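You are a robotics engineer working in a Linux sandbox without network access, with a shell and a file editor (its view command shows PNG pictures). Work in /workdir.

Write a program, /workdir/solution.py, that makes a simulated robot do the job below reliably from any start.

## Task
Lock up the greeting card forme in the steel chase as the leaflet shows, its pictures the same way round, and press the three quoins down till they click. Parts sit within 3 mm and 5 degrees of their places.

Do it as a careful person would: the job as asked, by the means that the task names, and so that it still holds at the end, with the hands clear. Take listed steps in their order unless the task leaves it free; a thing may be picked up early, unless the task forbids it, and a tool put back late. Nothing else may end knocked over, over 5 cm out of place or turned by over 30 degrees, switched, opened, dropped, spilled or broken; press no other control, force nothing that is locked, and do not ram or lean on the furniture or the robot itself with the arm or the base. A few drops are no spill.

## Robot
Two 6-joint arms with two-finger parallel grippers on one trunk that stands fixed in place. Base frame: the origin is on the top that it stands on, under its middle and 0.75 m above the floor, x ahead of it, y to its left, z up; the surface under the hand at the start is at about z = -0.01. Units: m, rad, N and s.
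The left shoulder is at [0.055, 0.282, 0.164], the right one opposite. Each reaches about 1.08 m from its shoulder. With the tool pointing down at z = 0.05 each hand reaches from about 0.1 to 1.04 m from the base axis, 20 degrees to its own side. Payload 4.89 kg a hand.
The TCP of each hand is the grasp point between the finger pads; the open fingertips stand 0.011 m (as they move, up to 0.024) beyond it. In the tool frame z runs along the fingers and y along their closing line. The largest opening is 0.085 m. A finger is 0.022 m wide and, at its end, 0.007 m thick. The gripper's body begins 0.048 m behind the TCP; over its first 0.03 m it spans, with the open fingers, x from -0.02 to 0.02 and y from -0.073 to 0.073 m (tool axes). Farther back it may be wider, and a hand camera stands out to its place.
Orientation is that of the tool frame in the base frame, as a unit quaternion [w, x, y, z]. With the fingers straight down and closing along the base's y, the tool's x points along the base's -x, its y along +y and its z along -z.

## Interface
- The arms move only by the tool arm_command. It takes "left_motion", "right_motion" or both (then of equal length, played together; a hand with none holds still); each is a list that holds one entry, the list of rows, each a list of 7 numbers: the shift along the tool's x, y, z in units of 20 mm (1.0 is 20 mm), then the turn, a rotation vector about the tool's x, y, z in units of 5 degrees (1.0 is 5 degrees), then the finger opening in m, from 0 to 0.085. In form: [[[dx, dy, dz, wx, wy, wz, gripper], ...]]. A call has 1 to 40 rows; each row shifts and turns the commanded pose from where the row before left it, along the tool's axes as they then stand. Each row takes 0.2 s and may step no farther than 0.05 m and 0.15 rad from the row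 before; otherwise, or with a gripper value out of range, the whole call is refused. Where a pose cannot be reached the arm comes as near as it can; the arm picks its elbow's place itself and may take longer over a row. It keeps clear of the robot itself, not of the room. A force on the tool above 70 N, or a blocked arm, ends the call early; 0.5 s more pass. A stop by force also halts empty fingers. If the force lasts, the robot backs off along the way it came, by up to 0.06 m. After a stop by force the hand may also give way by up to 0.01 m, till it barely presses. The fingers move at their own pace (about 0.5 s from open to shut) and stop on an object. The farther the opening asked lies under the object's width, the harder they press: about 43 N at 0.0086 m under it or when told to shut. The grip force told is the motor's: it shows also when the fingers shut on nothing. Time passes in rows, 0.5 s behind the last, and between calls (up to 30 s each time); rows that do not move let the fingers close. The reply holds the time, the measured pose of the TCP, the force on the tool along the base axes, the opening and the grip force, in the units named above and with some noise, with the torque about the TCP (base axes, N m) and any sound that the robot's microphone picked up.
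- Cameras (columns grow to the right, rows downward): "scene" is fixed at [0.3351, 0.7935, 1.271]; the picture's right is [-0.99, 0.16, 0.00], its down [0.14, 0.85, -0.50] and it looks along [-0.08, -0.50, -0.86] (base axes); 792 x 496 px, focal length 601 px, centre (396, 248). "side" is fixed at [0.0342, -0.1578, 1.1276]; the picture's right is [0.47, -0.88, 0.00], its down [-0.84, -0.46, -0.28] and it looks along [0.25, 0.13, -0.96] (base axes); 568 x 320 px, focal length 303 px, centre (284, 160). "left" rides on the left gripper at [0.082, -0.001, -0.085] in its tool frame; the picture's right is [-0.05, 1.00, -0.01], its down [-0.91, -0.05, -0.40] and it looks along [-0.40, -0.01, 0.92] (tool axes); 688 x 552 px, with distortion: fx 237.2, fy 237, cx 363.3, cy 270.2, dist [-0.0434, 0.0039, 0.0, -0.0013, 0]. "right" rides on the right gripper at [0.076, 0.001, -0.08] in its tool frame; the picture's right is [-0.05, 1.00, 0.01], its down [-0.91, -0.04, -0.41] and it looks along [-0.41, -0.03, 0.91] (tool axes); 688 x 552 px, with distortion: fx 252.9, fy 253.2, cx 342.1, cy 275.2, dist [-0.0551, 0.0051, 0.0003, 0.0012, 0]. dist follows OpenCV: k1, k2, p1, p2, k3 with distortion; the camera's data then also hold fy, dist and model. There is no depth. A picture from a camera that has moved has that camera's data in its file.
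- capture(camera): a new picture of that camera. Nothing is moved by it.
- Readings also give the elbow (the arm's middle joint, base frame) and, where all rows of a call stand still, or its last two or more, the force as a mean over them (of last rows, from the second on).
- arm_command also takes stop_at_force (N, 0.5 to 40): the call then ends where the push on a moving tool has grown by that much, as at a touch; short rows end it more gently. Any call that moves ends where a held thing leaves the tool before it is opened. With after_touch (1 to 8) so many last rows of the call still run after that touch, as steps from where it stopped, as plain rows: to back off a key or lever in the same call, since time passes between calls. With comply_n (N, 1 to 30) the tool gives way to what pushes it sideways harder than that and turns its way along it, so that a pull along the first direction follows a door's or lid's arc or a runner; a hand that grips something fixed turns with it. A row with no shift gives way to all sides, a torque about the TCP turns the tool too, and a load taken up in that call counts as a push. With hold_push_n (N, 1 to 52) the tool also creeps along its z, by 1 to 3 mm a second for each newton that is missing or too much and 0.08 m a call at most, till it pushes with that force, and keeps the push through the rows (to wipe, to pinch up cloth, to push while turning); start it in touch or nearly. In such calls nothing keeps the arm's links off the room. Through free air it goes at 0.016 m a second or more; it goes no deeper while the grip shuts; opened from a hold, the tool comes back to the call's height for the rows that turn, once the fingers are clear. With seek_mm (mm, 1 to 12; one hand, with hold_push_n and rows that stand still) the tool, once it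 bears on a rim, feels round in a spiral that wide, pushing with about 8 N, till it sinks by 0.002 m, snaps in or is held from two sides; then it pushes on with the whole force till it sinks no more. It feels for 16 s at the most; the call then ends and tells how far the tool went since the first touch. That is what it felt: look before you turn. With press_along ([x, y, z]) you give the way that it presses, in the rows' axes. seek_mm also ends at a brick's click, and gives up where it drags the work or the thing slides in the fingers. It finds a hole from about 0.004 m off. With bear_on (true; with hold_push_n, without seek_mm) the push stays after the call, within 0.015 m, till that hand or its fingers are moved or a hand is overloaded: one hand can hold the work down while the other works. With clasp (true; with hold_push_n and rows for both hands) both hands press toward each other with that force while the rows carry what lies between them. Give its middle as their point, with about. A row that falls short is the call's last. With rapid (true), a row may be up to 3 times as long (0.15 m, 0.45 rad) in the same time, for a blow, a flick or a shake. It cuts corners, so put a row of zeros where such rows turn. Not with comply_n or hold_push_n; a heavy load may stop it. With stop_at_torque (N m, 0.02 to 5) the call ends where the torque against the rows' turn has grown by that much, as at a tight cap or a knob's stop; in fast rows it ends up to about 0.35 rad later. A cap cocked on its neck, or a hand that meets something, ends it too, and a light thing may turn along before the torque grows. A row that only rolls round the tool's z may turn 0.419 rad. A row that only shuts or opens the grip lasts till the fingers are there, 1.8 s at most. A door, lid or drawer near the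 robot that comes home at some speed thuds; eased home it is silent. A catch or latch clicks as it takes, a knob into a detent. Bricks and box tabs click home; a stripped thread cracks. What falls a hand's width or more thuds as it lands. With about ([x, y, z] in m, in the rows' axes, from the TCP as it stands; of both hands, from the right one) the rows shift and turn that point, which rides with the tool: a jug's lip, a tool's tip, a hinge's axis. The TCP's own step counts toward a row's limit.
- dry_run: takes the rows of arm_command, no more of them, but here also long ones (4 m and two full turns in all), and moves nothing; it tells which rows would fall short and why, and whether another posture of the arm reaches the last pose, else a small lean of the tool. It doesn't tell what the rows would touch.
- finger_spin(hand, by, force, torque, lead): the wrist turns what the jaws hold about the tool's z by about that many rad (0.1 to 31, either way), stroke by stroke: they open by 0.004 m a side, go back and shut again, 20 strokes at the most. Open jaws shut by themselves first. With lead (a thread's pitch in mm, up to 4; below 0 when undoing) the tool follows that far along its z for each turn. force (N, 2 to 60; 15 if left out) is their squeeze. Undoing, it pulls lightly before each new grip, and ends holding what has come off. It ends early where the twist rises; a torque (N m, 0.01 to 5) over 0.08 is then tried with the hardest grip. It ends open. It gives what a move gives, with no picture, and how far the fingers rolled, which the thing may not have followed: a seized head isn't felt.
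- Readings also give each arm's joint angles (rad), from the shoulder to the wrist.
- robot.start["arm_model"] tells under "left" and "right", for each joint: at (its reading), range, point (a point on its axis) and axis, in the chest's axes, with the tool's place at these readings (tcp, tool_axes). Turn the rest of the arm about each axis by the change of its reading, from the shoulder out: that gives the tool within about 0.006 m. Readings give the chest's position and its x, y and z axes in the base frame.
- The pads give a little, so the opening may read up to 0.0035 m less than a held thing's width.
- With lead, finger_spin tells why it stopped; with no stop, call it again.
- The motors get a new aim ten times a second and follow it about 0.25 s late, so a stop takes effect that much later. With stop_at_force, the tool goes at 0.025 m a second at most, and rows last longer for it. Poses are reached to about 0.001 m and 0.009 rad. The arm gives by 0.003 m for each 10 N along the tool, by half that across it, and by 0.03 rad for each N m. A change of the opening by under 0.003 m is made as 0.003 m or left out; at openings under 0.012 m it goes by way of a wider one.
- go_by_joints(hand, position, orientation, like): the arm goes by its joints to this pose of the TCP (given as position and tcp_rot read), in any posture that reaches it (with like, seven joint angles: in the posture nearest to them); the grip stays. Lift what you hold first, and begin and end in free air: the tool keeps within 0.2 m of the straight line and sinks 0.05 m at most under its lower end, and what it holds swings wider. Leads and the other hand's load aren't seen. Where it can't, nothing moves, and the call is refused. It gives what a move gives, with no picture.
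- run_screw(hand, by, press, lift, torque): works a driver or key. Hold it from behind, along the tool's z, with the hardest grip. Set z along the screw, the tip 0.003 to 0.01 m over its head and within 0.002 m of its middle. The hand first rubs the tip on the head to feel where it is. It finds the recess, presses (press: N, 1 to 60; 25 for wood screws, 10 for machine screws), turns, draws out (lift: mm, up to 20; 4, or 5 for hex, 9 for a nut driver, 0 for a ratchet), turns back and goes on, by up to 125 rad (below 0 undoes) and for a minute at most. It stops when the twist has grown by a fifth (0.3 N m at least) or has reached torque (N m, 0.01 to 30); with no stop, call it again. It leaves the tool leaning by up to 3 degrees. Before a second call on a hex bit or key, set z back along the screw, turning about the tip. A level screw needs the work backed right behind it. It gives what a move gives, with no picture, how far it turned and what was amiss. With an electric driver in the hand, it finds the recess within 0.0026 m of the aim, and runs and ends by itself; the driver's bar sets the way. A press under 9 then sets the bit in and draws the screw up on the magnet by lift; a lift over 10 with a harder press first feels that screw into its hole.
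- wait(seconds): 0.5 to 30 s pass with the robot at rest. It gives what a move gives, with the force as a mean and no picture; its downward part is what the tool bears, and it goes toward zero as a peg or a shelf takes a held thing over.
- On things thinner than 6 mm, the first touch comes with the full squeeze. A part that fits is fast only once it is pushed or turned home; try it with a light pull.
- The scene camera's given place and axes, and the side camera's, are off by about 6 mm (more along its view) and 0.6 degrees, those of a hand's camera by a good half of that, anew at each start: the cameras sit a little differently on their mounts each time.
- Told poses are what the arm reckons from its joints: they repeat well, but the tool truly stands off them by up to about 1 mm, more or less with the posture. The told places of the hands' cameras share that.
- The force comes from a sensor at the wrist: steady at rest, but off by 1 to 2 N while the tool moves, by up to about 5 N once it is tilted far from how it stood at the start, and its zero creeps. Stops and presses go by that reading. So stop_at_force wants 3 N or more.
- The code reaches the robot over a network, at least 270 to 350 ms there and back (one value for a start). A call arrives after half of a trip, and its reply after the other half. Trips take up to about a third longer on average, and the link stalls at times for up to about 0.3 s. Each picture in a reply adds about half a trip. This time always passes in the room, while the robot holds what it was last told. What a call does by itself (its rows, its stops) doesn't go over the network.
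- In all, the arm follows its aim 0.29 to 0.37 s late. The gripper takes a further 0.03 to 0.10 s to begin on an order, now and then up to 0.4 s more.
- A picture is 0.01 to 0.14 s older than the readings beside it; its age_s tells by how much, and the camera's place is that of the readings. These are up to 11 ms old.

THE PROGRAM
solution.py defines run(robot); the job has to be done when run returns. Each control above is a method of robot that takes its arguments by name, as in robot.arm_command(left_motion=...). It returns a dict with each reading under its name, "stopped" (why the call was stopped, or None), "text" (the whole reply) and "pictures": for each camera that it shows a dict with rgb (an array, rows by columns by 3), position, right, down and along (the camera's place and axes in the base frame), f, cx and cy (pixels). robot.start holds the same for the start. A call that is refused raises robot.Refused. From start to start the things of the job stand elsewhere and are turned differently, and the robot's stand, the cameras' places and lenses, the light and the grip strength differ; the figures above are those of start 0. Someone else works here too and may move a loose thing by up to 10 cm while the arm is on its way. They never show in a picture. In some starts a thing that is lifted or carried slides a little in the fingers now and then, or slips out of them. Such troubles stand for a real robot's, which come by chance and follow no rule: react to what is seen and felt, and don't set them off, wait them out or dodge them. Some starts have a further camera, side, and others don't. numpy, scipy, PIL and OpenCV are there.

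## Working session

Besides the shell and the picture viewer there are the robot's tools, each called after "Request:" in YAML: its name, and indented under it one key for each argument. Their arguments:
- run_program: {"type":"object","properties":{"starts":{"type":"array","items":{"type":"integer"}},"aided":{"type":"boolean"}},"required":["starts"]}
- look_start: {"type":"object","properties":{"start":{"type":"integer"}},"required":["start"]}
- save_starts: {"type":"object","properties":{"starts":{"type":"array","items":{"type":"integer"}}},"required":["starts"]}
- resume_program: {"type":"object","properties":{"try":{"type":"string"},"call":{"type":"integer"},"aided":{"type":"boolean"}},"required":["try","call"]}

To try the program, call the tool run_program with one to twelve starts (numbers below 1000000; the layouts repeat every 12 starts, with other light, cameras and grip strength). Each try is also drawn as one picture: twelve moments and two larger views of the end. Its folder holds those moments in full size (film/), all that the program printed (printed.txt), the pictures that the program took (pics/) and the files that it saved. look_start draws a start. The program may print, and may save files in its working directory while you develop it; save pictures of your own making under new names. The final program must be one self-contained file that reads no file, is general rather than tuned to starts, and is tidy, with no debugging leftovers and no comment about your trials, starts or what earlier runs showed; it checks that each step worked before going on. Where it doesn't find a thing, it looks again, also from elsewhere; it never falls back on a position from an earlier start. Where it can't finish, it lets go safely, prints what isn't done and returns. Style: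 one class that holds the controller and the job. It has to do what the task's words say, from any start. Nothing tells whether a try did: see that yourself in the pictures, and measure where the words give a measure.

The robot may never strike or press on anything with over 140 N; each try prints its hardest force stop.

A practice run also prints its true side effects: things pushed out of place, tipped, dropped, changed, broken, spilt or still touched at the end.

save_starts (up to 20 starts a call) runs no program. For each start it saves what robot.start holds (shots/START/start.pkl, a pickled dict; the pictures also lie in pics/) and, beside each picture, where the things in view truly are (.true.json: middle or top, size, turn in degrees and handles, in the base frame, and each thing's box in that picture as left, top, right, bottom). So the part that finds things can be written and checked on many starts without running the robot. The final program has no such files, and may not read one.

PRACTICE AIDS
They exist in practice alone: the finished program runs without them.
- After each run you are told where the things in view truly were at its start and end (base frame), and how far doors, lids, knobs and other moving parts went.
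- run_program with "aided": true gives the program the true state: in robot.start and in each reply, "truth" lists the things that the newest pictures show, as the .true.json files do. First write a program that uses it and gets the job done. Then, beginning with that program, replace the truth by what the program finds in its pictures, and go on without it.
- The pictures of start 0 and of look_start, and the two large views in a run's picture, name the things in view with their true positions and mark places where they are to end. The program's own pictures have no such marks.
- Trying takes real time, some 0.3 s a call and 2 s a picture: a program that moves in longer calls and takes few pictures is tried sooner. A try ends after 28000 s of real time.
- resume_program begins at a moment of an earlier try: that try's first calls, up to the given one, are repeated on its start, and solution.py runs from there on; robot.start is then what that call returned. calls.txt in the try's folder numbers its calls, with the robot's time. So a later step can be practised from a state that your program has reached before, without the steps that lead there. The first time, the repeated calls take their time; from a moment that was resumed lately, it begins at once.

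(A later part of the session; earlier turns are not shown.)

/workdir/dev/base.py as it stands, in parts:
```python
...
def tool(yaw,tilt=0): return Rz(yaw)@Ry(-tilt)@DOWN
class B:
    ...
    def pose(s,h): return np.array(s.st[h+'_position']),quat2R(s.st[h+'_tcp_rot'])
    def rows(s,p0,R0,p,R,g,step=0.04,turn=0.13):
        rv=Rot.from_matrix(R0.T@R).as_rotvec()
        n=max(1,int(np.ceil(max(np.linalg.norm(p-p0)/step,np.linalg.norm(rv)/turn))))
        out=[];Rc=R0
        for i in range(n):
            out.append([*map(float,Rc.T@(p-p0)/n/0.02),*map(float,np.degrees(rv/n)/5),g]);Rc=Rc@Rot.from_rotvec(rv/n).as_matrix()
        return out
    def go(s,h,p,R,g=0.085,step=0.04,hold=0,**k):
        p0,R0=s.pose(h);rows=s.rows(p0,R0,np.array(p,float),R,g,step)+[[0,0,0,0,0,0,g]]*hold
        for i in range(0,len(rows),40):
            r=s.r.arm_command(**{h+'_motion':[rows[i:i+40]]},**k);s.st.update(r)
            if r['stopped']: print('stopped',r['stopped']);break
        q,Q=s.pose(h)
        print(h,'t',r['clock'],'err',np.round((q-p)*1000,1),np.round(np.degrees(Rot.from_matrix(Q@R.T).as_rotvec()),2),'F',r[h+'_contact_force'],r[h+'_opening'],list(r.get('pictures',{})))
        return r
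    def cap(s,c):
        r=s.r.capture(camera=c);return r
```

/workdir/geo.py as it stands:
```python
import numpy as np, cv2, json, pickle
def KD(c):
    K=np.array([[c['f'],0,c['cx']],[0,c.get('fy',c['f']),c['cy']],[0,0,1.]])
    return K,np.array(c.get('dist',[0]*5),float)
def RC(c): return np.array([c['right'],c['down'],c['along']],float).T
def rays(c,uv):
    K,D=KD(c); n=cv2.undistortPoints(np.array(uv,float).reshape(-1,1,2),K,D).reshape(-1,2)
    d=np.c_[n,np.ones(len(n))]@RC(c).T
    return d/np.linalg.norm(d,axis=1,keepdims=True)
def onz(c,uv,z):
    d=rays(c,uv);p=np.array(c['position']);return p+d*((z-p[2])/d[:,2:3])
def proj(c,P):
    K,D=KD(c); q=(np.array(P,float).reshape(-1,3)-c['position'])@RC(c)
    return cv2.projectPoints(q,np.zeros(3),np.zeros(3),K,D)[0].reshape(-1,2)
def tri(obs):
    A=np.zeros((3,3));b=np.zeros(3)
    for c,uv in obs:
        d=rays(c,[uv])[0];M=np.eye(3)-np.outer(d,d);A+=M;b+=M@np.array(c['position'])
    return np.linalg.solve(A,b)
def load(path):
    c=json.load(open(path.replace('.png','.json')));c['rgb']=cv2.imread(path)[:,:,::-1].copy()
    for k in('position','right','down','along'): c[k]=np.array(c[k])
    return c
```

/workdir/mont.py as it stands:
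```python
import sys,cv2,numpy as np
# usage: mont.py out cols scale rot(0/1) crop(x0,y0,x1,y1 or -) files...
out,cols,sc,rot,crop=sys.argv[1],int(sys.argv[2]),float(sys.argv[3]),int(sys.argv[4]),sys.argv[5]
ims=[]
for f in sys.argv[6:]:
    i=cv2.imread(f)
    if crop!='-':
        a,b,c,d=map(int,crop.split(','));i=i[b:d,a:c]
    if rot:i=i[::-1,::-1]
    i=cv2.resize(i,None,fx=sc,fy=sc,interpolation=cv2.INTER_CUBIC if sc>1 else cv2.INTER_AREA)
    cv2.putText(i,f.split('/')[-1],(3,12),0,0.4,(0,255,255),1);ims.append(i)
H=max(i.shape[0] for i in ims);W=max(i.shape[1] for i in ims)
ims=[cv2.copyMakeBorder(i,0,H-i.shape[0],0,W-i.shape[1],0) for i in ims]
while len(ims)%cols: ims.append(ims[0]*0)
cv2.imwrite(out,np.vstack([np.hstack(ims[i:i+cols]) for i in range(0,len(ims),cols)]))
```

View /workdir/pics/a.png

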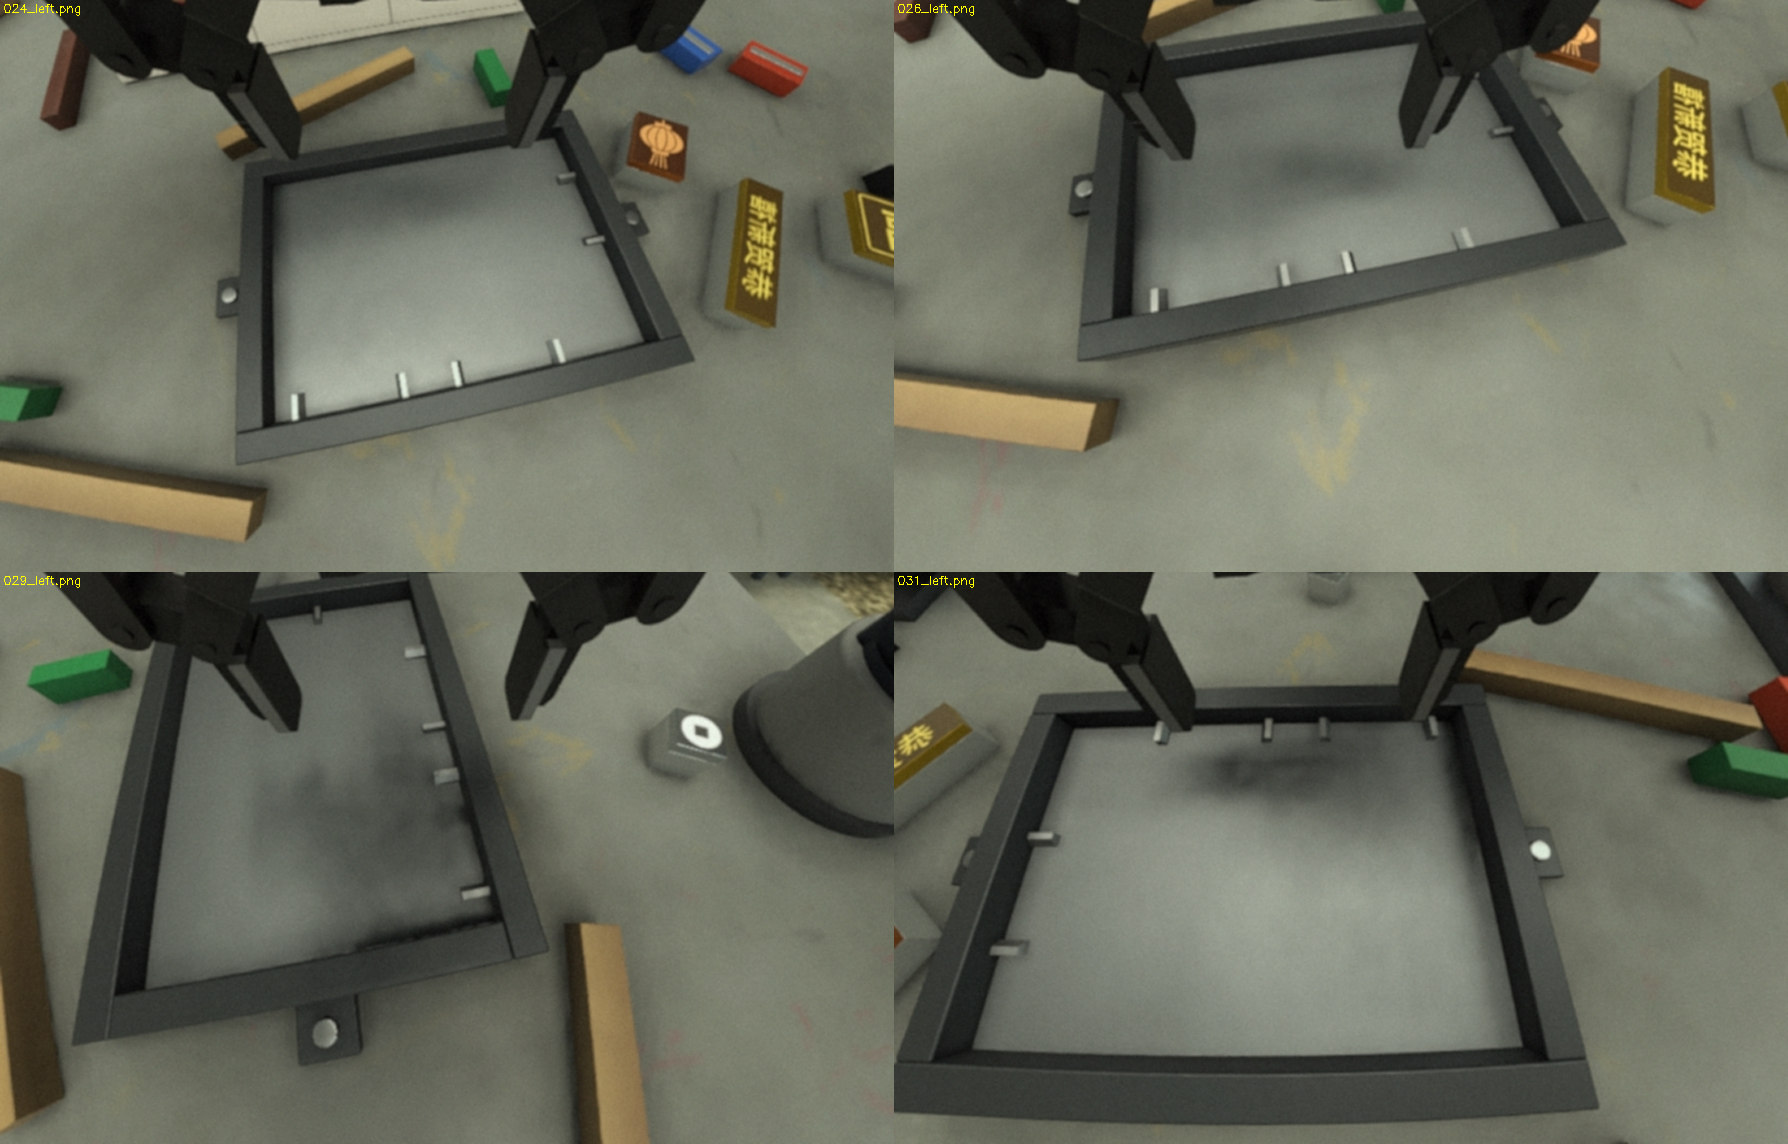

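View /workdir/pics/b.png

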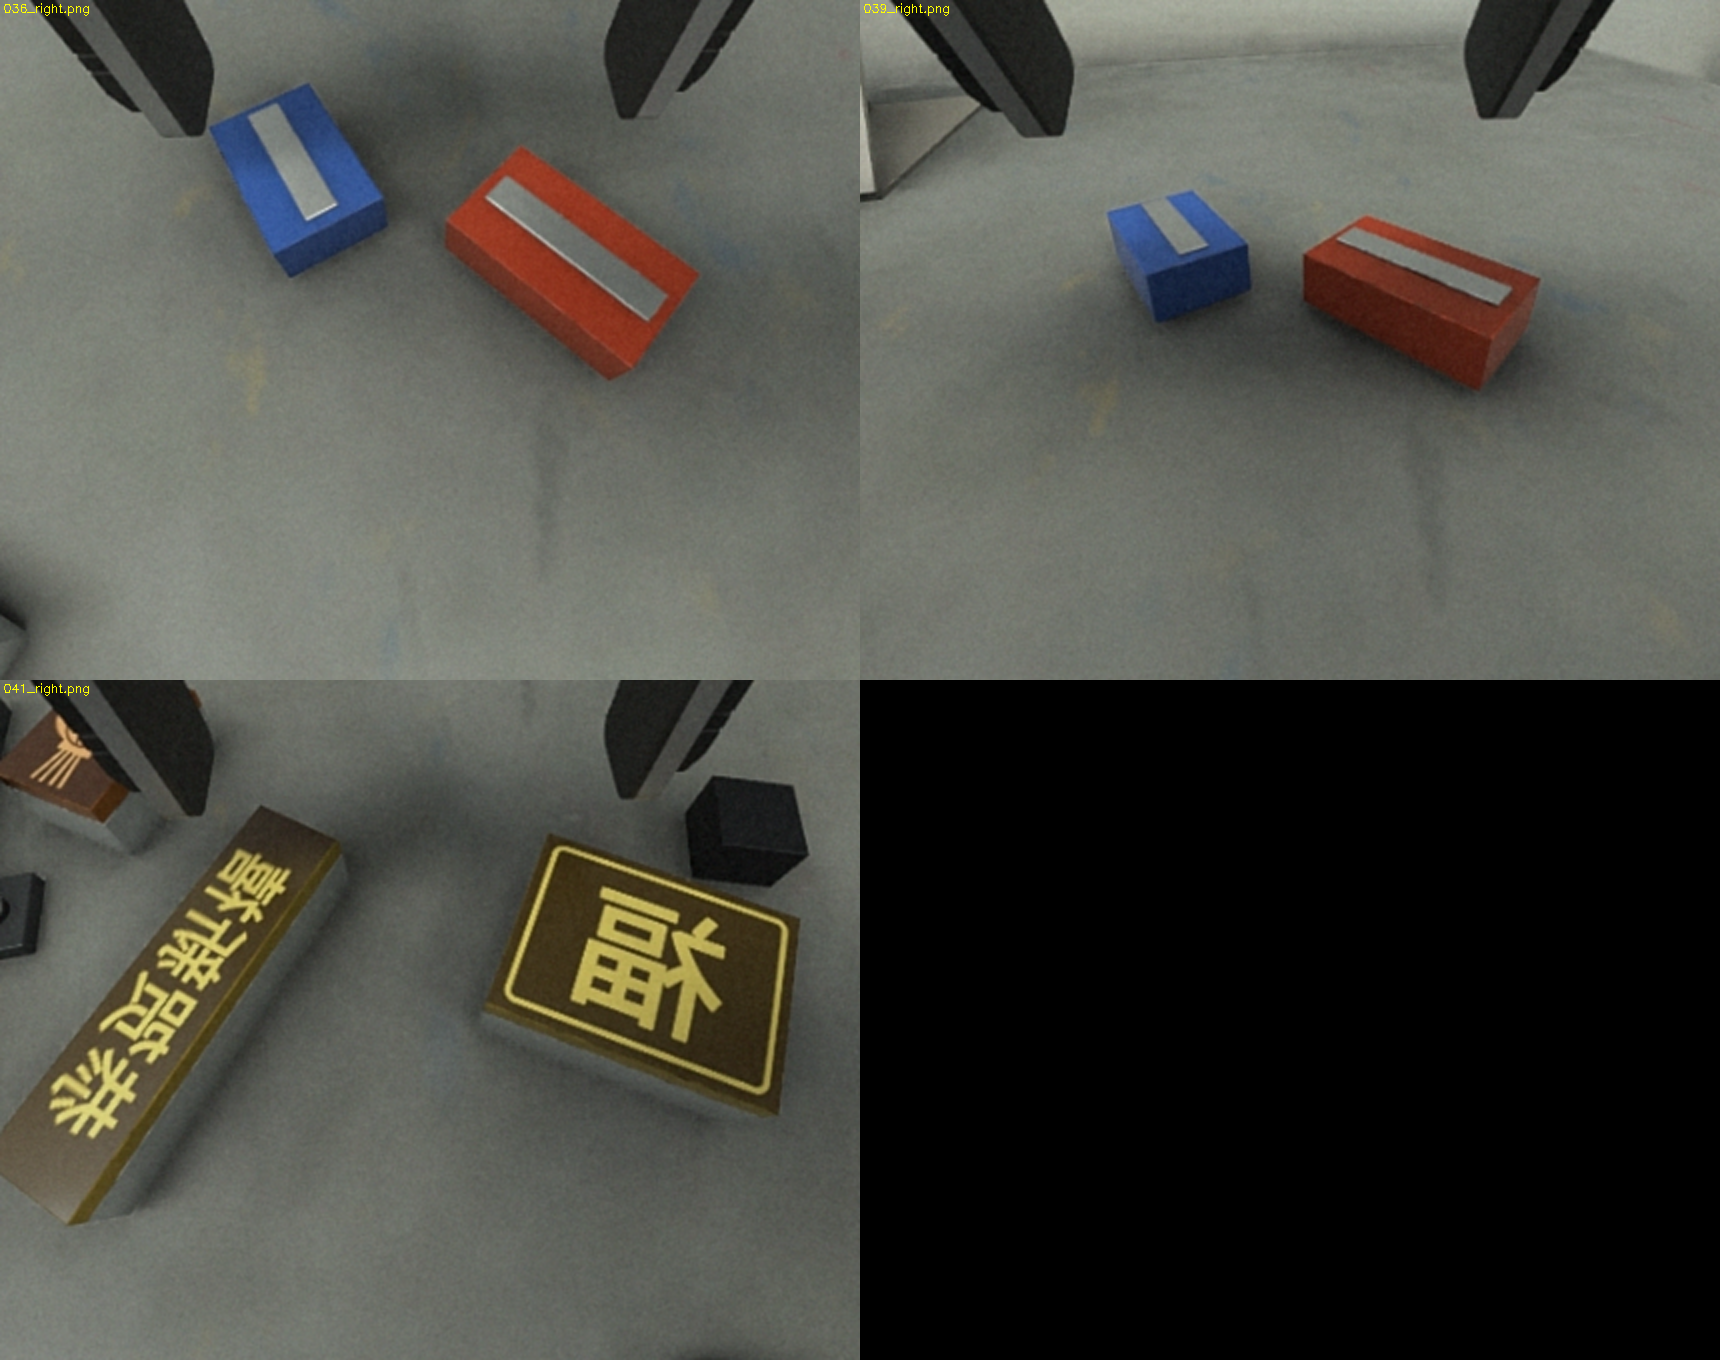

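```bash
cd /workdir; cat > lf.py <<'E'
from geo import *
# rectified reference of the leaflet from start 0
c=load('runs/003_start0/pics/005_left.png')
def und(c):
    K,D=KD(c);return cv2.undistort(c['rgb'],K,D)
K,D=KD(c)
pts=np.array([(296,779),(1124,720),(1083,140),(268,178)])/2.2
pts=np.c_[687-pts[:,0],479-pts[:,1]]
pts=cv2.undistortPoints(pts.reshape(-1,1,2),K,D,P=K).reshape(-1,2)
H=cv2.getPerspectiveTransform(pts.astype('f4'),np.float32([(0,560),(780,560),(780,0),(0,0)]))
ref=cv2.warpPerspective(und(c),H,(780,560),flags=cv2.INTER_CUBIC)
sift=cv2.SIFT_create();a=cv2.AffineFeature_create(sift,3)
k0,d0=a.detectAndCompute(cv2.cvtColor(ref,cv2.COLOR_RGB2GRAY),None)
outs=[]
for s in range(20):
    P=pickle.load(open(f'shots/{s}/start.pkl','rb'))['pictures'];best=(0,None)
    for n in('left','right','scene'):
        im=cv2.resize(und(P[n]),None,fx=2,fy=2,interpolation=cv2.INTER_CUBIC)
        k,d=sift.detectAndCompute(cv2.cvtColor(im,cv2.COLOR_RGB2GRAY),None)
        m=[x for x in cv2.BFMatcher().match(d,d0) if x.distance<200]
        if len(m)<8: continue
        Hh,inl=cv2.findHomography(np.float32([k0[x.trainIdx].pt for x in m]),np.float32([k[x.queryIdx].pt for x in m]),cv2.RANSAC,3)
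        if Hh is not None and inl.sum()>best[0]: best=(inl.sum(),cv2.warpPerspective(im,np.linalg.inv(Hh),(780,560),flags=cv2.INTER_CUBIC))
    o=best[1][330:550,270:780].copy() if best[1] is not None else np.zeros((220,510,3),'u1')
    o=np.clip(o.astype(float)/np.percentile(o,80)*300,0,255).astype('u1')
    cv2.putText(o,str(s),(3,22),0,0.7,(0,0,255),2);outs.append(o)
cv2.imwrite('pics/a.png',np.vstack([np.hstack(outs[i:i+4]) for i in range(0,20,4)])[:,:,::-1])
E
python3 lf.py
```

```text
(no output)
```

View /workdir/pics/a.png

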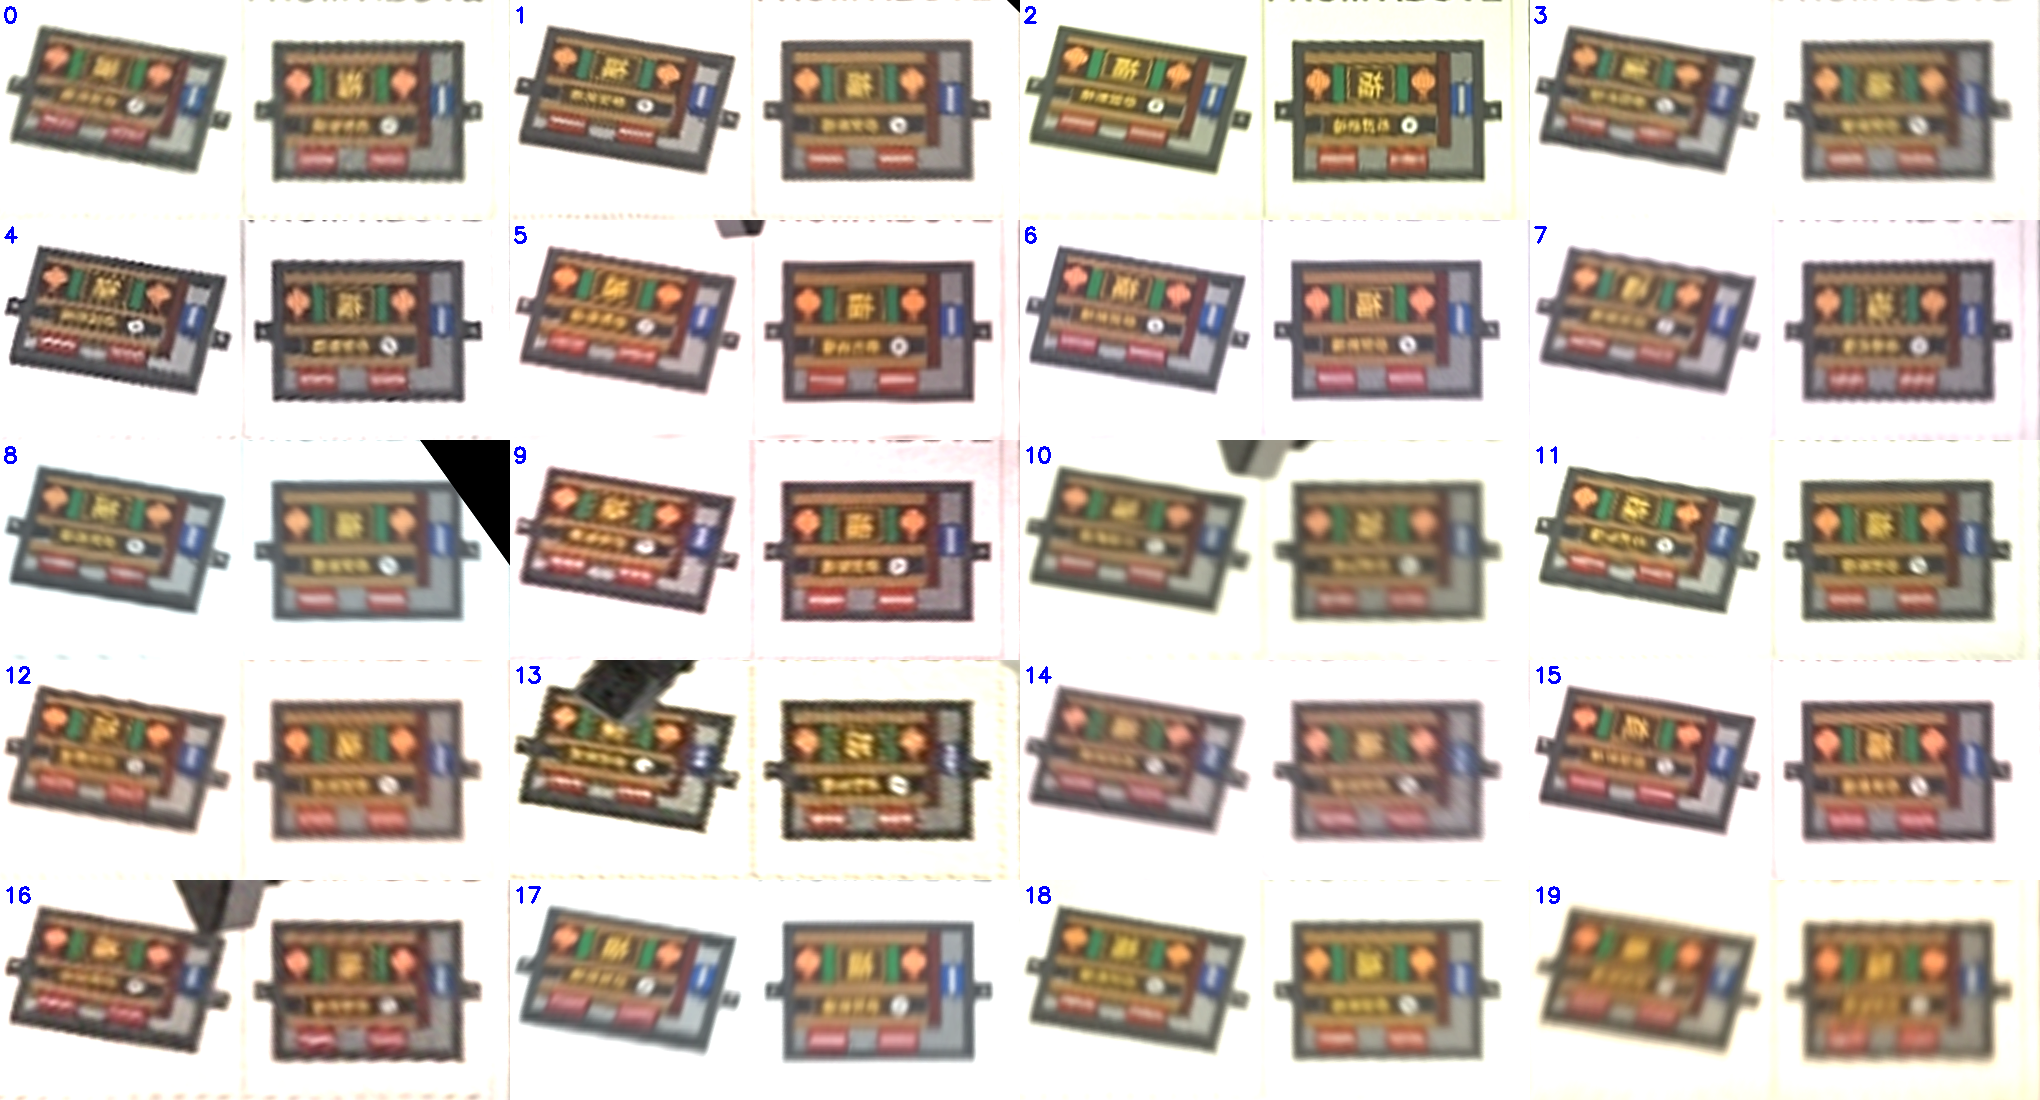

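View /workdir/runs/002_start4/pics/000_scene.png

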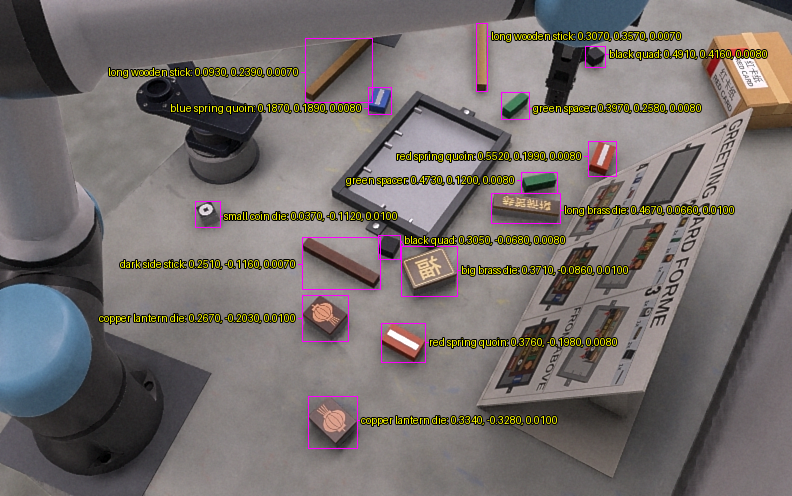

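```bash
cd /workdir; cat >> geo.py <<'E'
import glob
def truth(s):
    seen={}
    for f in glob.glob(f'/workdir/shots/{s}/pics/*.true.json'):
        for t in json.load(open(f))['things']: seen[(t['name'],tuple(t['centre']))]=t
    return [t for k,t in sorted(seen.items())]
E
python3 -c "
from geo import *
for s in range(20):
    d=pickle.load(open(f'shots/{s}/start.pkl','rb'));T=truth(s)
    bl=np.array(d['arm_model']['left']['point'][0]);br=np.array(d['arm_model']['right']['point'][0])
    sz={t['name']:[int(round(x*1000)) for x in t['size']] for t in T}
    print(s,bl,br,d['chest position'],'z',T[0]['foot_top_z'][0],'side',d['pictures']['side']['position'],d['left_position'],d['right_position'], 'tilts',set(t['tilt'] for t in T), set(t['foot_top_z'][0] for t in T))
    if s<12:
      print('    ',' '.join('x'.join(map(str,v)) for v in sz.values()))
      o=[]
      for t in T:
        c=np.array(t['centre'][:2]);a=min(np.linalg.norm(c-bl[:2]),np.linalg.norm(c-br[:2]))
        if a<0.2 or np.linalg.norm(c)<0.15:o.append(f\"{t['name'].split()[-1]}{c} b{a:.3f} o{np.linalg.norm(c):.2f}\")
      print('    ','; '.join(o))
      C=np.array([t['centre'] for t in T]);print('    ',C.min(0),C.max(0))
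"
python3 mont.py pics/a.png 3 1.15 0 - shots/{1,2,3,4,5,6,7,8,9,10,11,12}/pics/000_side.png
```

```text
0 [0.06 0.42 0.  ] [ 0.06 -0.42  0.  ] [-0.0001, -0.0, 0.164] z -0.01 side [ 0.0342 -0.1578  1.1276] [0.6049, 0.2678, 0.2672] [0.5545, -0.222, 0.34] tilts {0} {-0.01}
     65x49x24 24x24x20 28x41x20 37x49x24 16x123x17 16x49x20 98x24x24 172x16x17 51x28x20 24x24x24
     quad[ 0.195 -0.329] b0.163 o0.38; die[ 0.237 -0.478] b0.186 o0.53; stick[0.226 0.461] b0.171 o0.51; quoin[0.186 0.298] b0.175 o0.35; die[ 0.101 -0.001] b0.421 o0.10
     [ 0.101 -0.478 -0.001] [0.5   0.461 0.002]
1 [0.06 0.42 0.  ] [ 0.06 -0.42  0.  ] [-0.0001, -0.0001, 0.164] z -0.009 side [0.0394 0.0305 1.2206] [0.4738, -0.0304, 0.2742] [0.3079, -0.7802, 0.2803] tilts {0} {-0.009}
     61x46x22 23x23x18 26x38x18 34x46x22 15x115x16 15x46x18 92x23x22 161x15x16 48x26x18 23x23x22
     quad[ 0.076 -0.107] b0.313 o0.13; die[ 0.165 -0.361] b0.120 o0.40; spacer[-0.073 -0.347] b0.152 o0.35; spacer[ 0.133 -0.31 ] b0.132 o0.34; stick[0.125 0.011] b0.414 o0.13; stick[ 0.242 -0.389] b0.185 o0.46
     [-0.073 -0.389 -0.001] [0.545 0.289 0.002]
2 [0.06 0.42 0.  ] [ 0.06 -0.42  0.  ] [0.0001, 0.0001, 0.1639] z -0.006 side [-0.1253 -0.0704  1.0716] [0.5382, 0.158, 0.2973] [0.5668, -0.2503, 0.2362] tilts {0} {-0.006}
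     62x46x23 23x23x18 27x39x19 35x46x23 15x116x16 15x46x18 93x23x23 162x15x16 48x27x19 23x23x23
     die[ 0.108 -0.298] b0.131 o0.32; quad[0.15  0.371] b0.102 o0.40; die[0.226 0.4  ] b0.167 o0.46; quoin[0.065 0.276] b0.144 o0.28
     [ 0.065 -0.456  0.002] [0.418 0.403 0.005]
3 [0.06 0.42 0.  ] [ 0.06 -0.42  0.  ] [-0.0002, -0.0001, 0.164] z -0.006 side [ 0.011  -0.1353  1.1854] [0.5609, 0.0059, 0.2463] [0.4488, -0.4048, 0.271] tilts {0} {-0.006}
     61x46x22 23x23x18 26x38x18 34x46x22 15x115x16 15x46x18 92x23x22 161x15x16 48x26x18 23x23x22
     die[ 0.22  -0.321] b0.188 o0.39; stick[0.172 0.288] b0.173 o0.34; quoin[ 0.154 -0.494] b0.120 o0.52
     [-0.001 -0.508  0.002] [0.45  0.36  0.005]
4 [0.06 0.42 0.  ] [ 0.06 -0.42  0.  ] [-0.0, -0.0, 0.1641] z -0.002 side [-0.0415  0.02    1.1398] [0.4933, 0.4717, 0.3026] [0.4732, 0.0353, 0.311] tilts {0} {-0.002}
     64x48x23 24x24x19 27x40x19 36x48x23 16x119x17 16x48x19 95x24x23 167x16x17 50x27x19 24x24x23
     stick[0.093 0.239] b0.184 o0.26; die[ 0.037 -0.112] b0.309 o0.12
     [ 0.037 -0.328  0.007] [0.552 0.568 0.01 ]
5 [0.06 0.42 0.  ] [ 0.06 -0.42  0.  ] [-0.0001, 0.0001, 0.164] z -0.004 side [ 0.1046 -0.1594  1.1222] [0.5155, 0.2201, 0.2683] [0.5005, -0.2532, 0.2802] tilts {0} {-0.004}
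     59x44x22 22x22x18 26x37x18 33x44x22 15x112x16 15x44x18 89x22x22 156x15x16 47x26x18 22x22x22
     quad[ 0.204 -0.422] b0.144 o0.47; stick[0.181 0.305] b0.167 o0.35
     [ 0.02  -0.483  0.004] [0.516 0.305 0.007]
6 [0.06 0.42 0.  ] [ 0.06 -0.42  0.  ] [0.0, 0.0001, 0.1641] z -0.009 side [-0.0864  0.0102  1.046 ] [0.6413, 0.0876, 0.2364] [0.634, -0.3813, 0.2346] tilts {0} {-0.009}
     60x45x22 22x22x18 26x38x18 34x45x22 15x113x16 15x45x18 91x22x22 159x15x16 47x26x18 22x22x22
     
     [ 0.134 -0.456 -0.001] [0.465 0.349 0.002]
7 [0.06 0.42 0.  ] [ 0.06 -0.42  0.  ] [0.0001, -0.0, 0.164] z -0.01 side [-0.0433  0.0357  1.098 ] [0.571, 0.2368, 0.3225] [0.4977, -0.2592, 0.2815] tilts {0} {-0.01}
     64x48x23 24x24x19 27x40x19 36x48x23 16x119x17 16x48x19 95x24x23 167x16x17 50x27x19 24x24x23
     die[0.092 0.295] b0.129 o0.31; quad[ 0.186 -0.328] b0.156 o0.38; die[ 0.237 -0.399] b0.178 o0.46
     [ 0.03  -0.518 -0.001] [0.448 0.295 0.002]
8 [0.06 0.42 0.  ] [ 0.06 -0.42  0.  ] [0.0001, -0.0002, 0.1639] z -0.008 side [ 0.0106 -0.0931  1.1758] [0.4745, -0.0209, 0.2966] [0.4375, -0.5866, 0.3392] tilts {0} {-0.008}
     62x46x23 23x23x18 27x39x19 35x46x23 15x116x16 15x46x18 93x23x23 162x15x16 48x27x19 23x23x23
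     quad[ 0.098 -0.306] b0.120 o0.32; quad[ 0.229 -0.437] b0.170 o0.49; stick[ 0.045 -0.109] b0.311 o0.12; quoin[0.226 0.344] b0.183 o0.41; die[ 0.207 -0.364] b0.157 o0.42
     [ 0.045 -0.582  0.   ] [0.463 0.344 0.004]
9 [0.06 0.42 0.  ] [ 0.06 -0.42  0.  ] [-0.0, -0.0001, 0.1638] z -0.009 side [0.4517 0.2964 1.1075] [0.6258, 0.4195, 0.2364] [0.5578, -0.0616, 0.2711] tilts {0} {-0.009}
     63x47x23 23x23x19 27x40x19 35x47x23 16x118x17 16x47x19 95x23x23 166x16x17 49x27x19 23x23x23
     quoin[ 0.201 -0.432] b0.142 o0.48; die[ 0.183 -0.356] b0.139 o0.40; stick[0.196 0.297] b0.183 o0.36; die[0.12  0.043] b0.382 o0.13
     [ 0.12  -0.432  0.   ] [0.53  0.458 0.003]
10 [0.06 0.42 0.  ] [ 0.06 -0.42  0.  ] [-0.0, 0.0002, 0.164] z -0.003 side [ 0.2471 -0.0393  1.1888] [0.5536, 0.558, 0.3197] [0.4733, 0.0401, 0.2679] tilts {0} {-0.003}
     66x49x24 24x24x20 28x41x20 37x49x24 16x123x18 16x49x20 99x24x24 173x16x18 52x28x20 24x24x24
     spacer[0.235 0.46 ] b0.180 o0.52; die[0.053 0.28 ] b0.140 o0.28; stick[0.185 0.271] b0.194 o0.33; quoin[0.097 0.079] b0.343 o0.13
     [ 0.053 -0.331  0.006] [0.485 0.46  0.009]
11 [0.06 0.42 0.  ] [ 0.06 -0.42  0.  ] [-0.0, -0.0002, 0.1639] z -0.006 side [ 0.0223 -0.1156  1.1394] [0.5459, 0.1311, 0.2659] [0.4855, -0.281, 0.2995] tilts {0} {-0.006}
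     61x46x22 23x23x18 26x38x18 34x46x22 15x115x16 15x46x18 92x23x22 161x15x16 48x26x18 23x23x22
     spacer[ 0.108 -0.255] b0.172 o0.28
     [ 0.108 -0.559  0.003] [0.516 0.315 0.006]
12 [0.06 0.42 0.  ] [ 0.06 -0.42  0.  ] [-0.0, -0.0, 0.1641] z -0.01 side [-0.072  0.08   1.14 ] [0.5233, 0.2024, 0.2753] [0.6737, -0.3313, 0.2465] tilts {0} {-0.01}
13 [0.06 0.42 0.  ] [ 0.06 -0.42  0.  ] [0.0002, 0.0001, 0.1641] z -0.009 side [0.0947 0.159  1.106 ] [0.4708, -0.0606, 0.2674] [0.4008, -0.4899, 0.3094] tilts {0} {-0.009}
14 [0.06 0.42 0.  ] [ 0.06 -0.42  0.  ] [-0.0001, -0.0, 0.1642] z -0.006 side [-0.1188 -0.0909  1.1582] [0.5198, 0.2105, 0.2977] [0.6983, -0.407, 0.2412] tilts {0} {-0.006}
15 [0.06 0.42 0.  ] [ 0.06 -0.42  0.  ] [-0.0001, 0.0, 0.1639] z -0.006 side [-0.2706 -1.4172  1.3024] [0.6088, 0.0258, 0.2958] [0.5725, -0.5289, 0.3047] tilts {0} {-0.006}
16 [0.06 0.42 0.  ] [ 0.06 -0.42  0.  ] [-0.0001, -0.0002, 0.1639] z -0.002 side [-0.0709 -0.7746  0.4326] [0.4202, 0.4497, 0.2389] [0.3841, 0.0542, 0.3278] tilts {0} {-0.002}
17 [0.06 0.42 0.  ] [ 0.06 -0.42  0.  ] [-0.0001, -0.0002, 0.1641] z -0.004 side [0.1012 0.056  1.0949] [0.5722, 0.2135, 0.2376] [0.6596, -0.3248, 0.2965] tilts {0} {-0.004}
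18 [0.06 0.42 0.  ] [ 0.06 -0.42  0.  ] [0.0001, -0.0001, 0.1639] z -0.009 side [0.0469 0.0407 1.1682] [0.543, 0.1412, 0.2357] [0.6573, -0.4476, 0.294] tilts {0} {-0.009}
19 [0.06 0.42 0.  ] [ 0.06 -0.42  0.  ] [0.0, -0.0001, 0.164] z -0.01 side [ 0.2987 -0.1473  1.1349] [0.5091, 0.2367, 0.2913] [0.588, -0.2856, 0.3176] tilts {0} {-0.01}
```

View /workdir/pics/a.png

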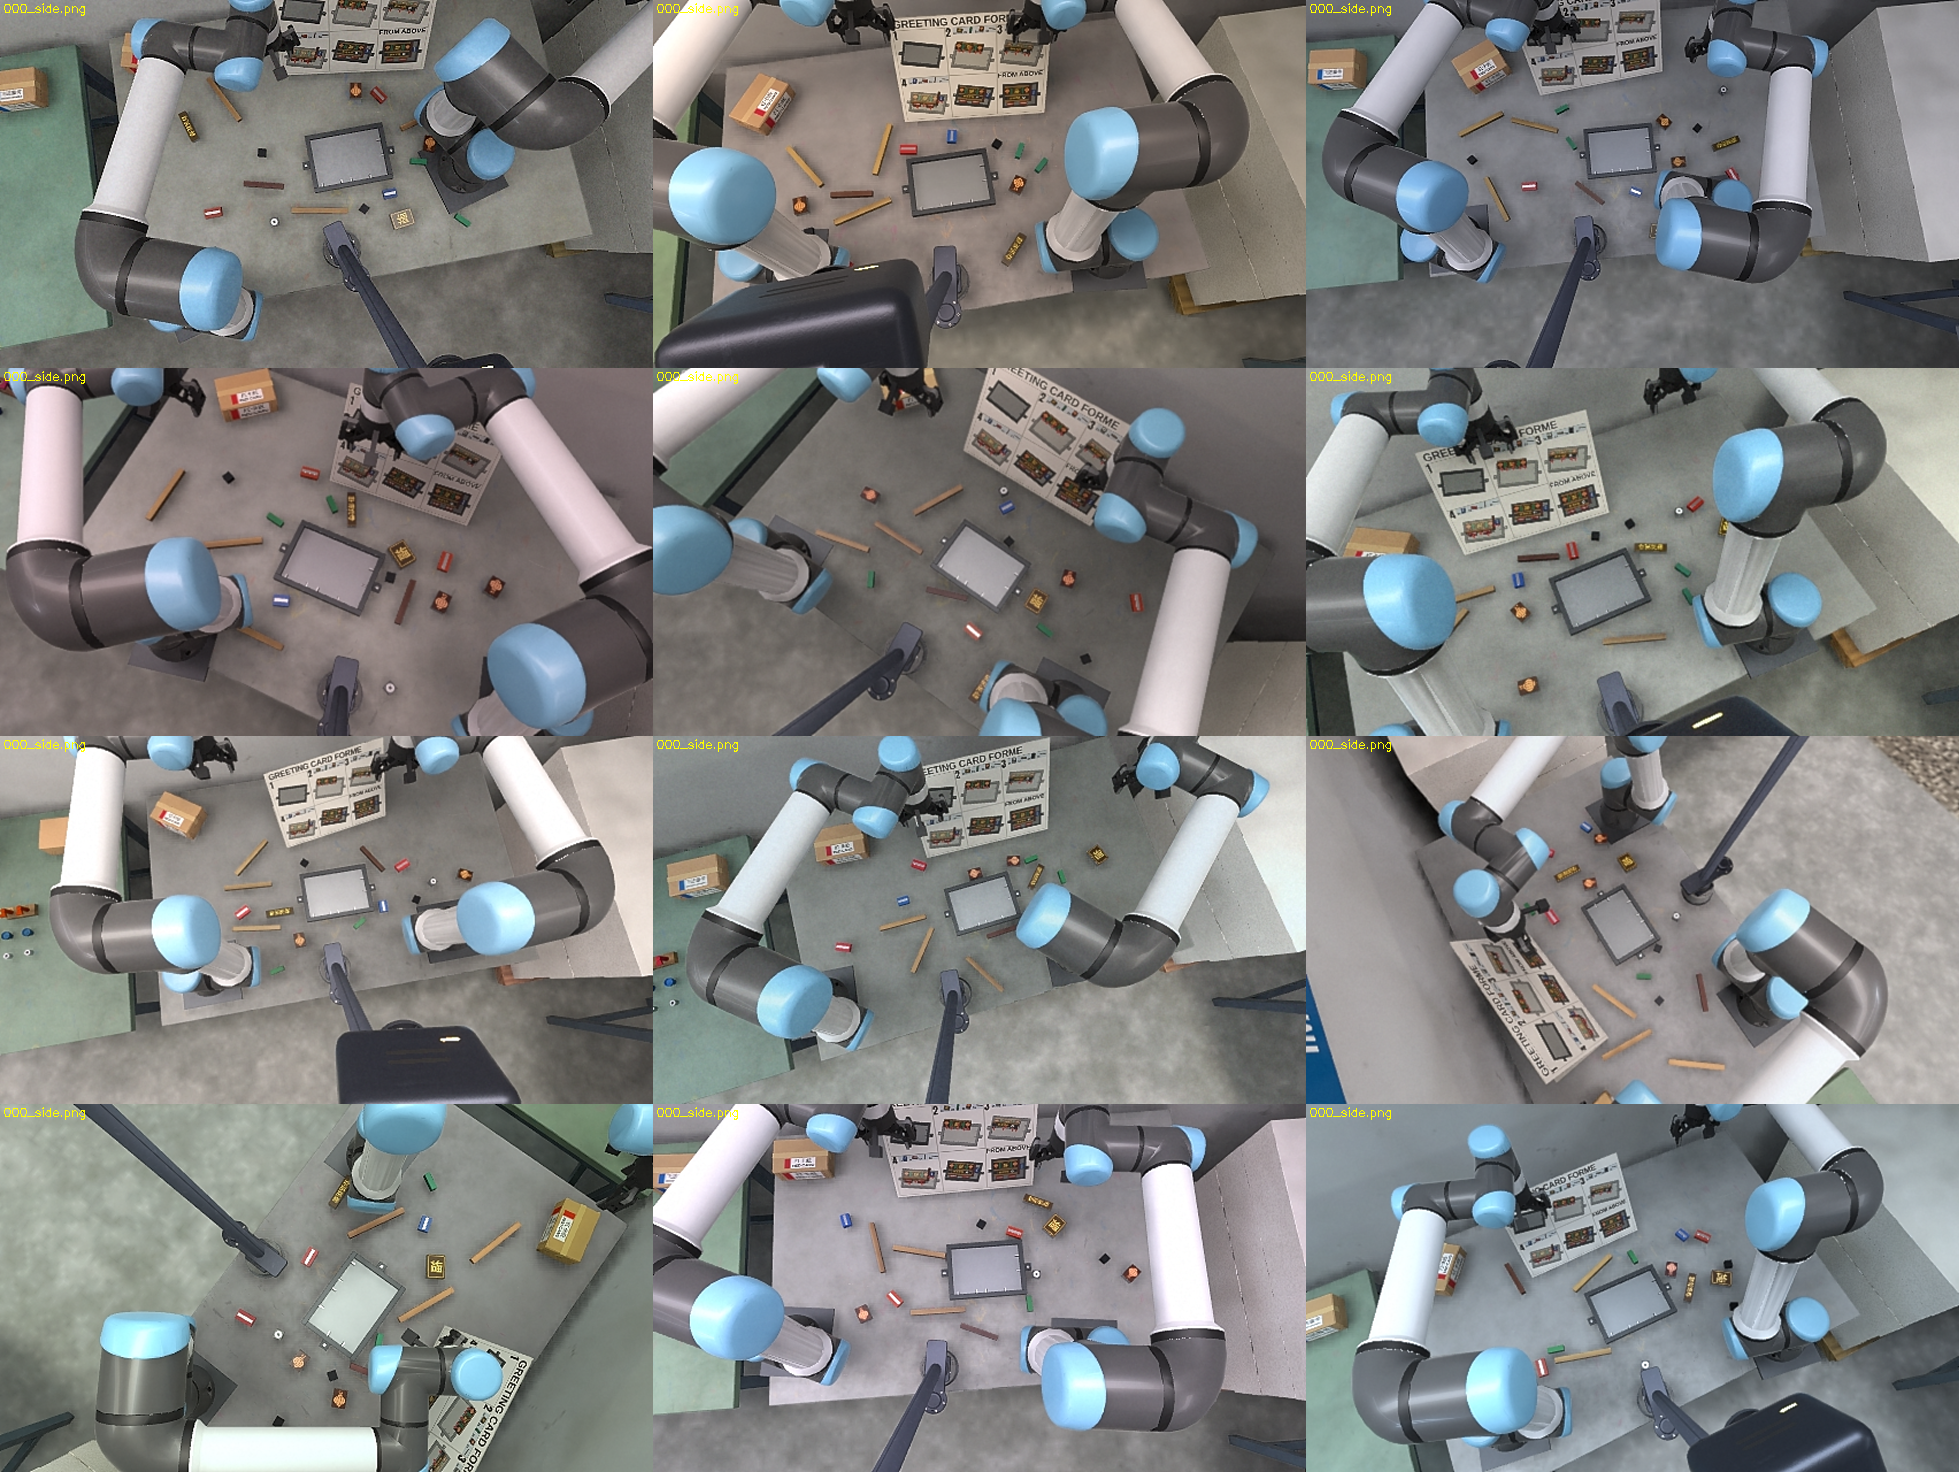

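```bash
cd /workdir; cat dev/base.py > solution.py; cat >> solution.py <<'E'
def run(robot):
    b=B(robot)
    b.go('left',[0.55,0.27,0.33],tool(0))
    b.go('left',[0.35,0.5,0.3],tool(0))
    b.go('right',[0.35,-0.5,0.3],tool(0))
    def dry(h,ps,g=0.04):
        p0,R0=b.pose(h);rows=[]
        for p,R in ps:
            p=np.array(p);rows+=b.rows(p0,R0,p,R,g,step=4,turn=4);p0,R0=p,R
        try:
            r=robot.dry_run(**{h+'_motion':[rows]});print(h,ps[-1][0],{k:v for k,v in r.items() if k not in('truth','text','pictures')})
        except robot.Refused as e: print('refused',e)
    for x in (0.36,0.33,0.30,0.27,0.24,0.2):
        dry('right',[([x,-0.42,0.1],tool(np.pi/2)),([x,-0.42,0.02],tool(np.pi/2))])
    for x in (0.22,0.2,0.18,0.16,0.14):
        dry('right',[([x+0.1,-0.42,0.1],tool(0,-0.7)),([x,-0.42,0.02],tool(0,-0.7))])
    for x in (0.2,0.18,0.16,0.15,0.14,0.12):
        dry('left',[([0.3,0,0.1],tool(-1.57)),([x,-0.36,0.1],tool(-1.57)),([x,-0.36,0.02],tool(-1.57))])
    for x in (0.14,0.12,0.1,0.08,0.05,0.0):
        dry('left',[([0.3,0,0.1],tool(-1.57)),([0.3,0,0.1],tool(-3.1)),([x,0,0.02],tool(-3.1))])
    b.go('right',[0.3,-0.25,0.25],tool(0))
    b.go('left',[0.3,0.25,0.3],tool(-np.pi/2,0.6))
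    b.go('left',[0.3,-0.1,0.33],tool(-np.pi/2,1.15))
    for yaw,g in ((0,0.085),(1.57,0.085),(1.57,0.024),(2.4,0.024),(-0.8,0.0),(-1.57,0.0)):
        b.go('right',[0.3,-0.25,0.25],tool(0.5),g)
        b.go('right',[0.3,-0.25,0.25],tool(yaw),g,hold=3);b.cap('left')
    b.cap('scene');b.cap('side')
    b.go('left',[0.3,0.3,0.25],tool(-np.pi/2,0.9))
    b.go('left',[0.2,0.17,0.2],tool(-2.4,0.9));b.cap('left')
    b.go('right',[0.2,-0.17,0.2],tool(0.3,0.));
    b.go('right',[0.2,-0.17,0.2],tool(2.4,0.9));b.cap('right')
E
```

```text
(no output)
```

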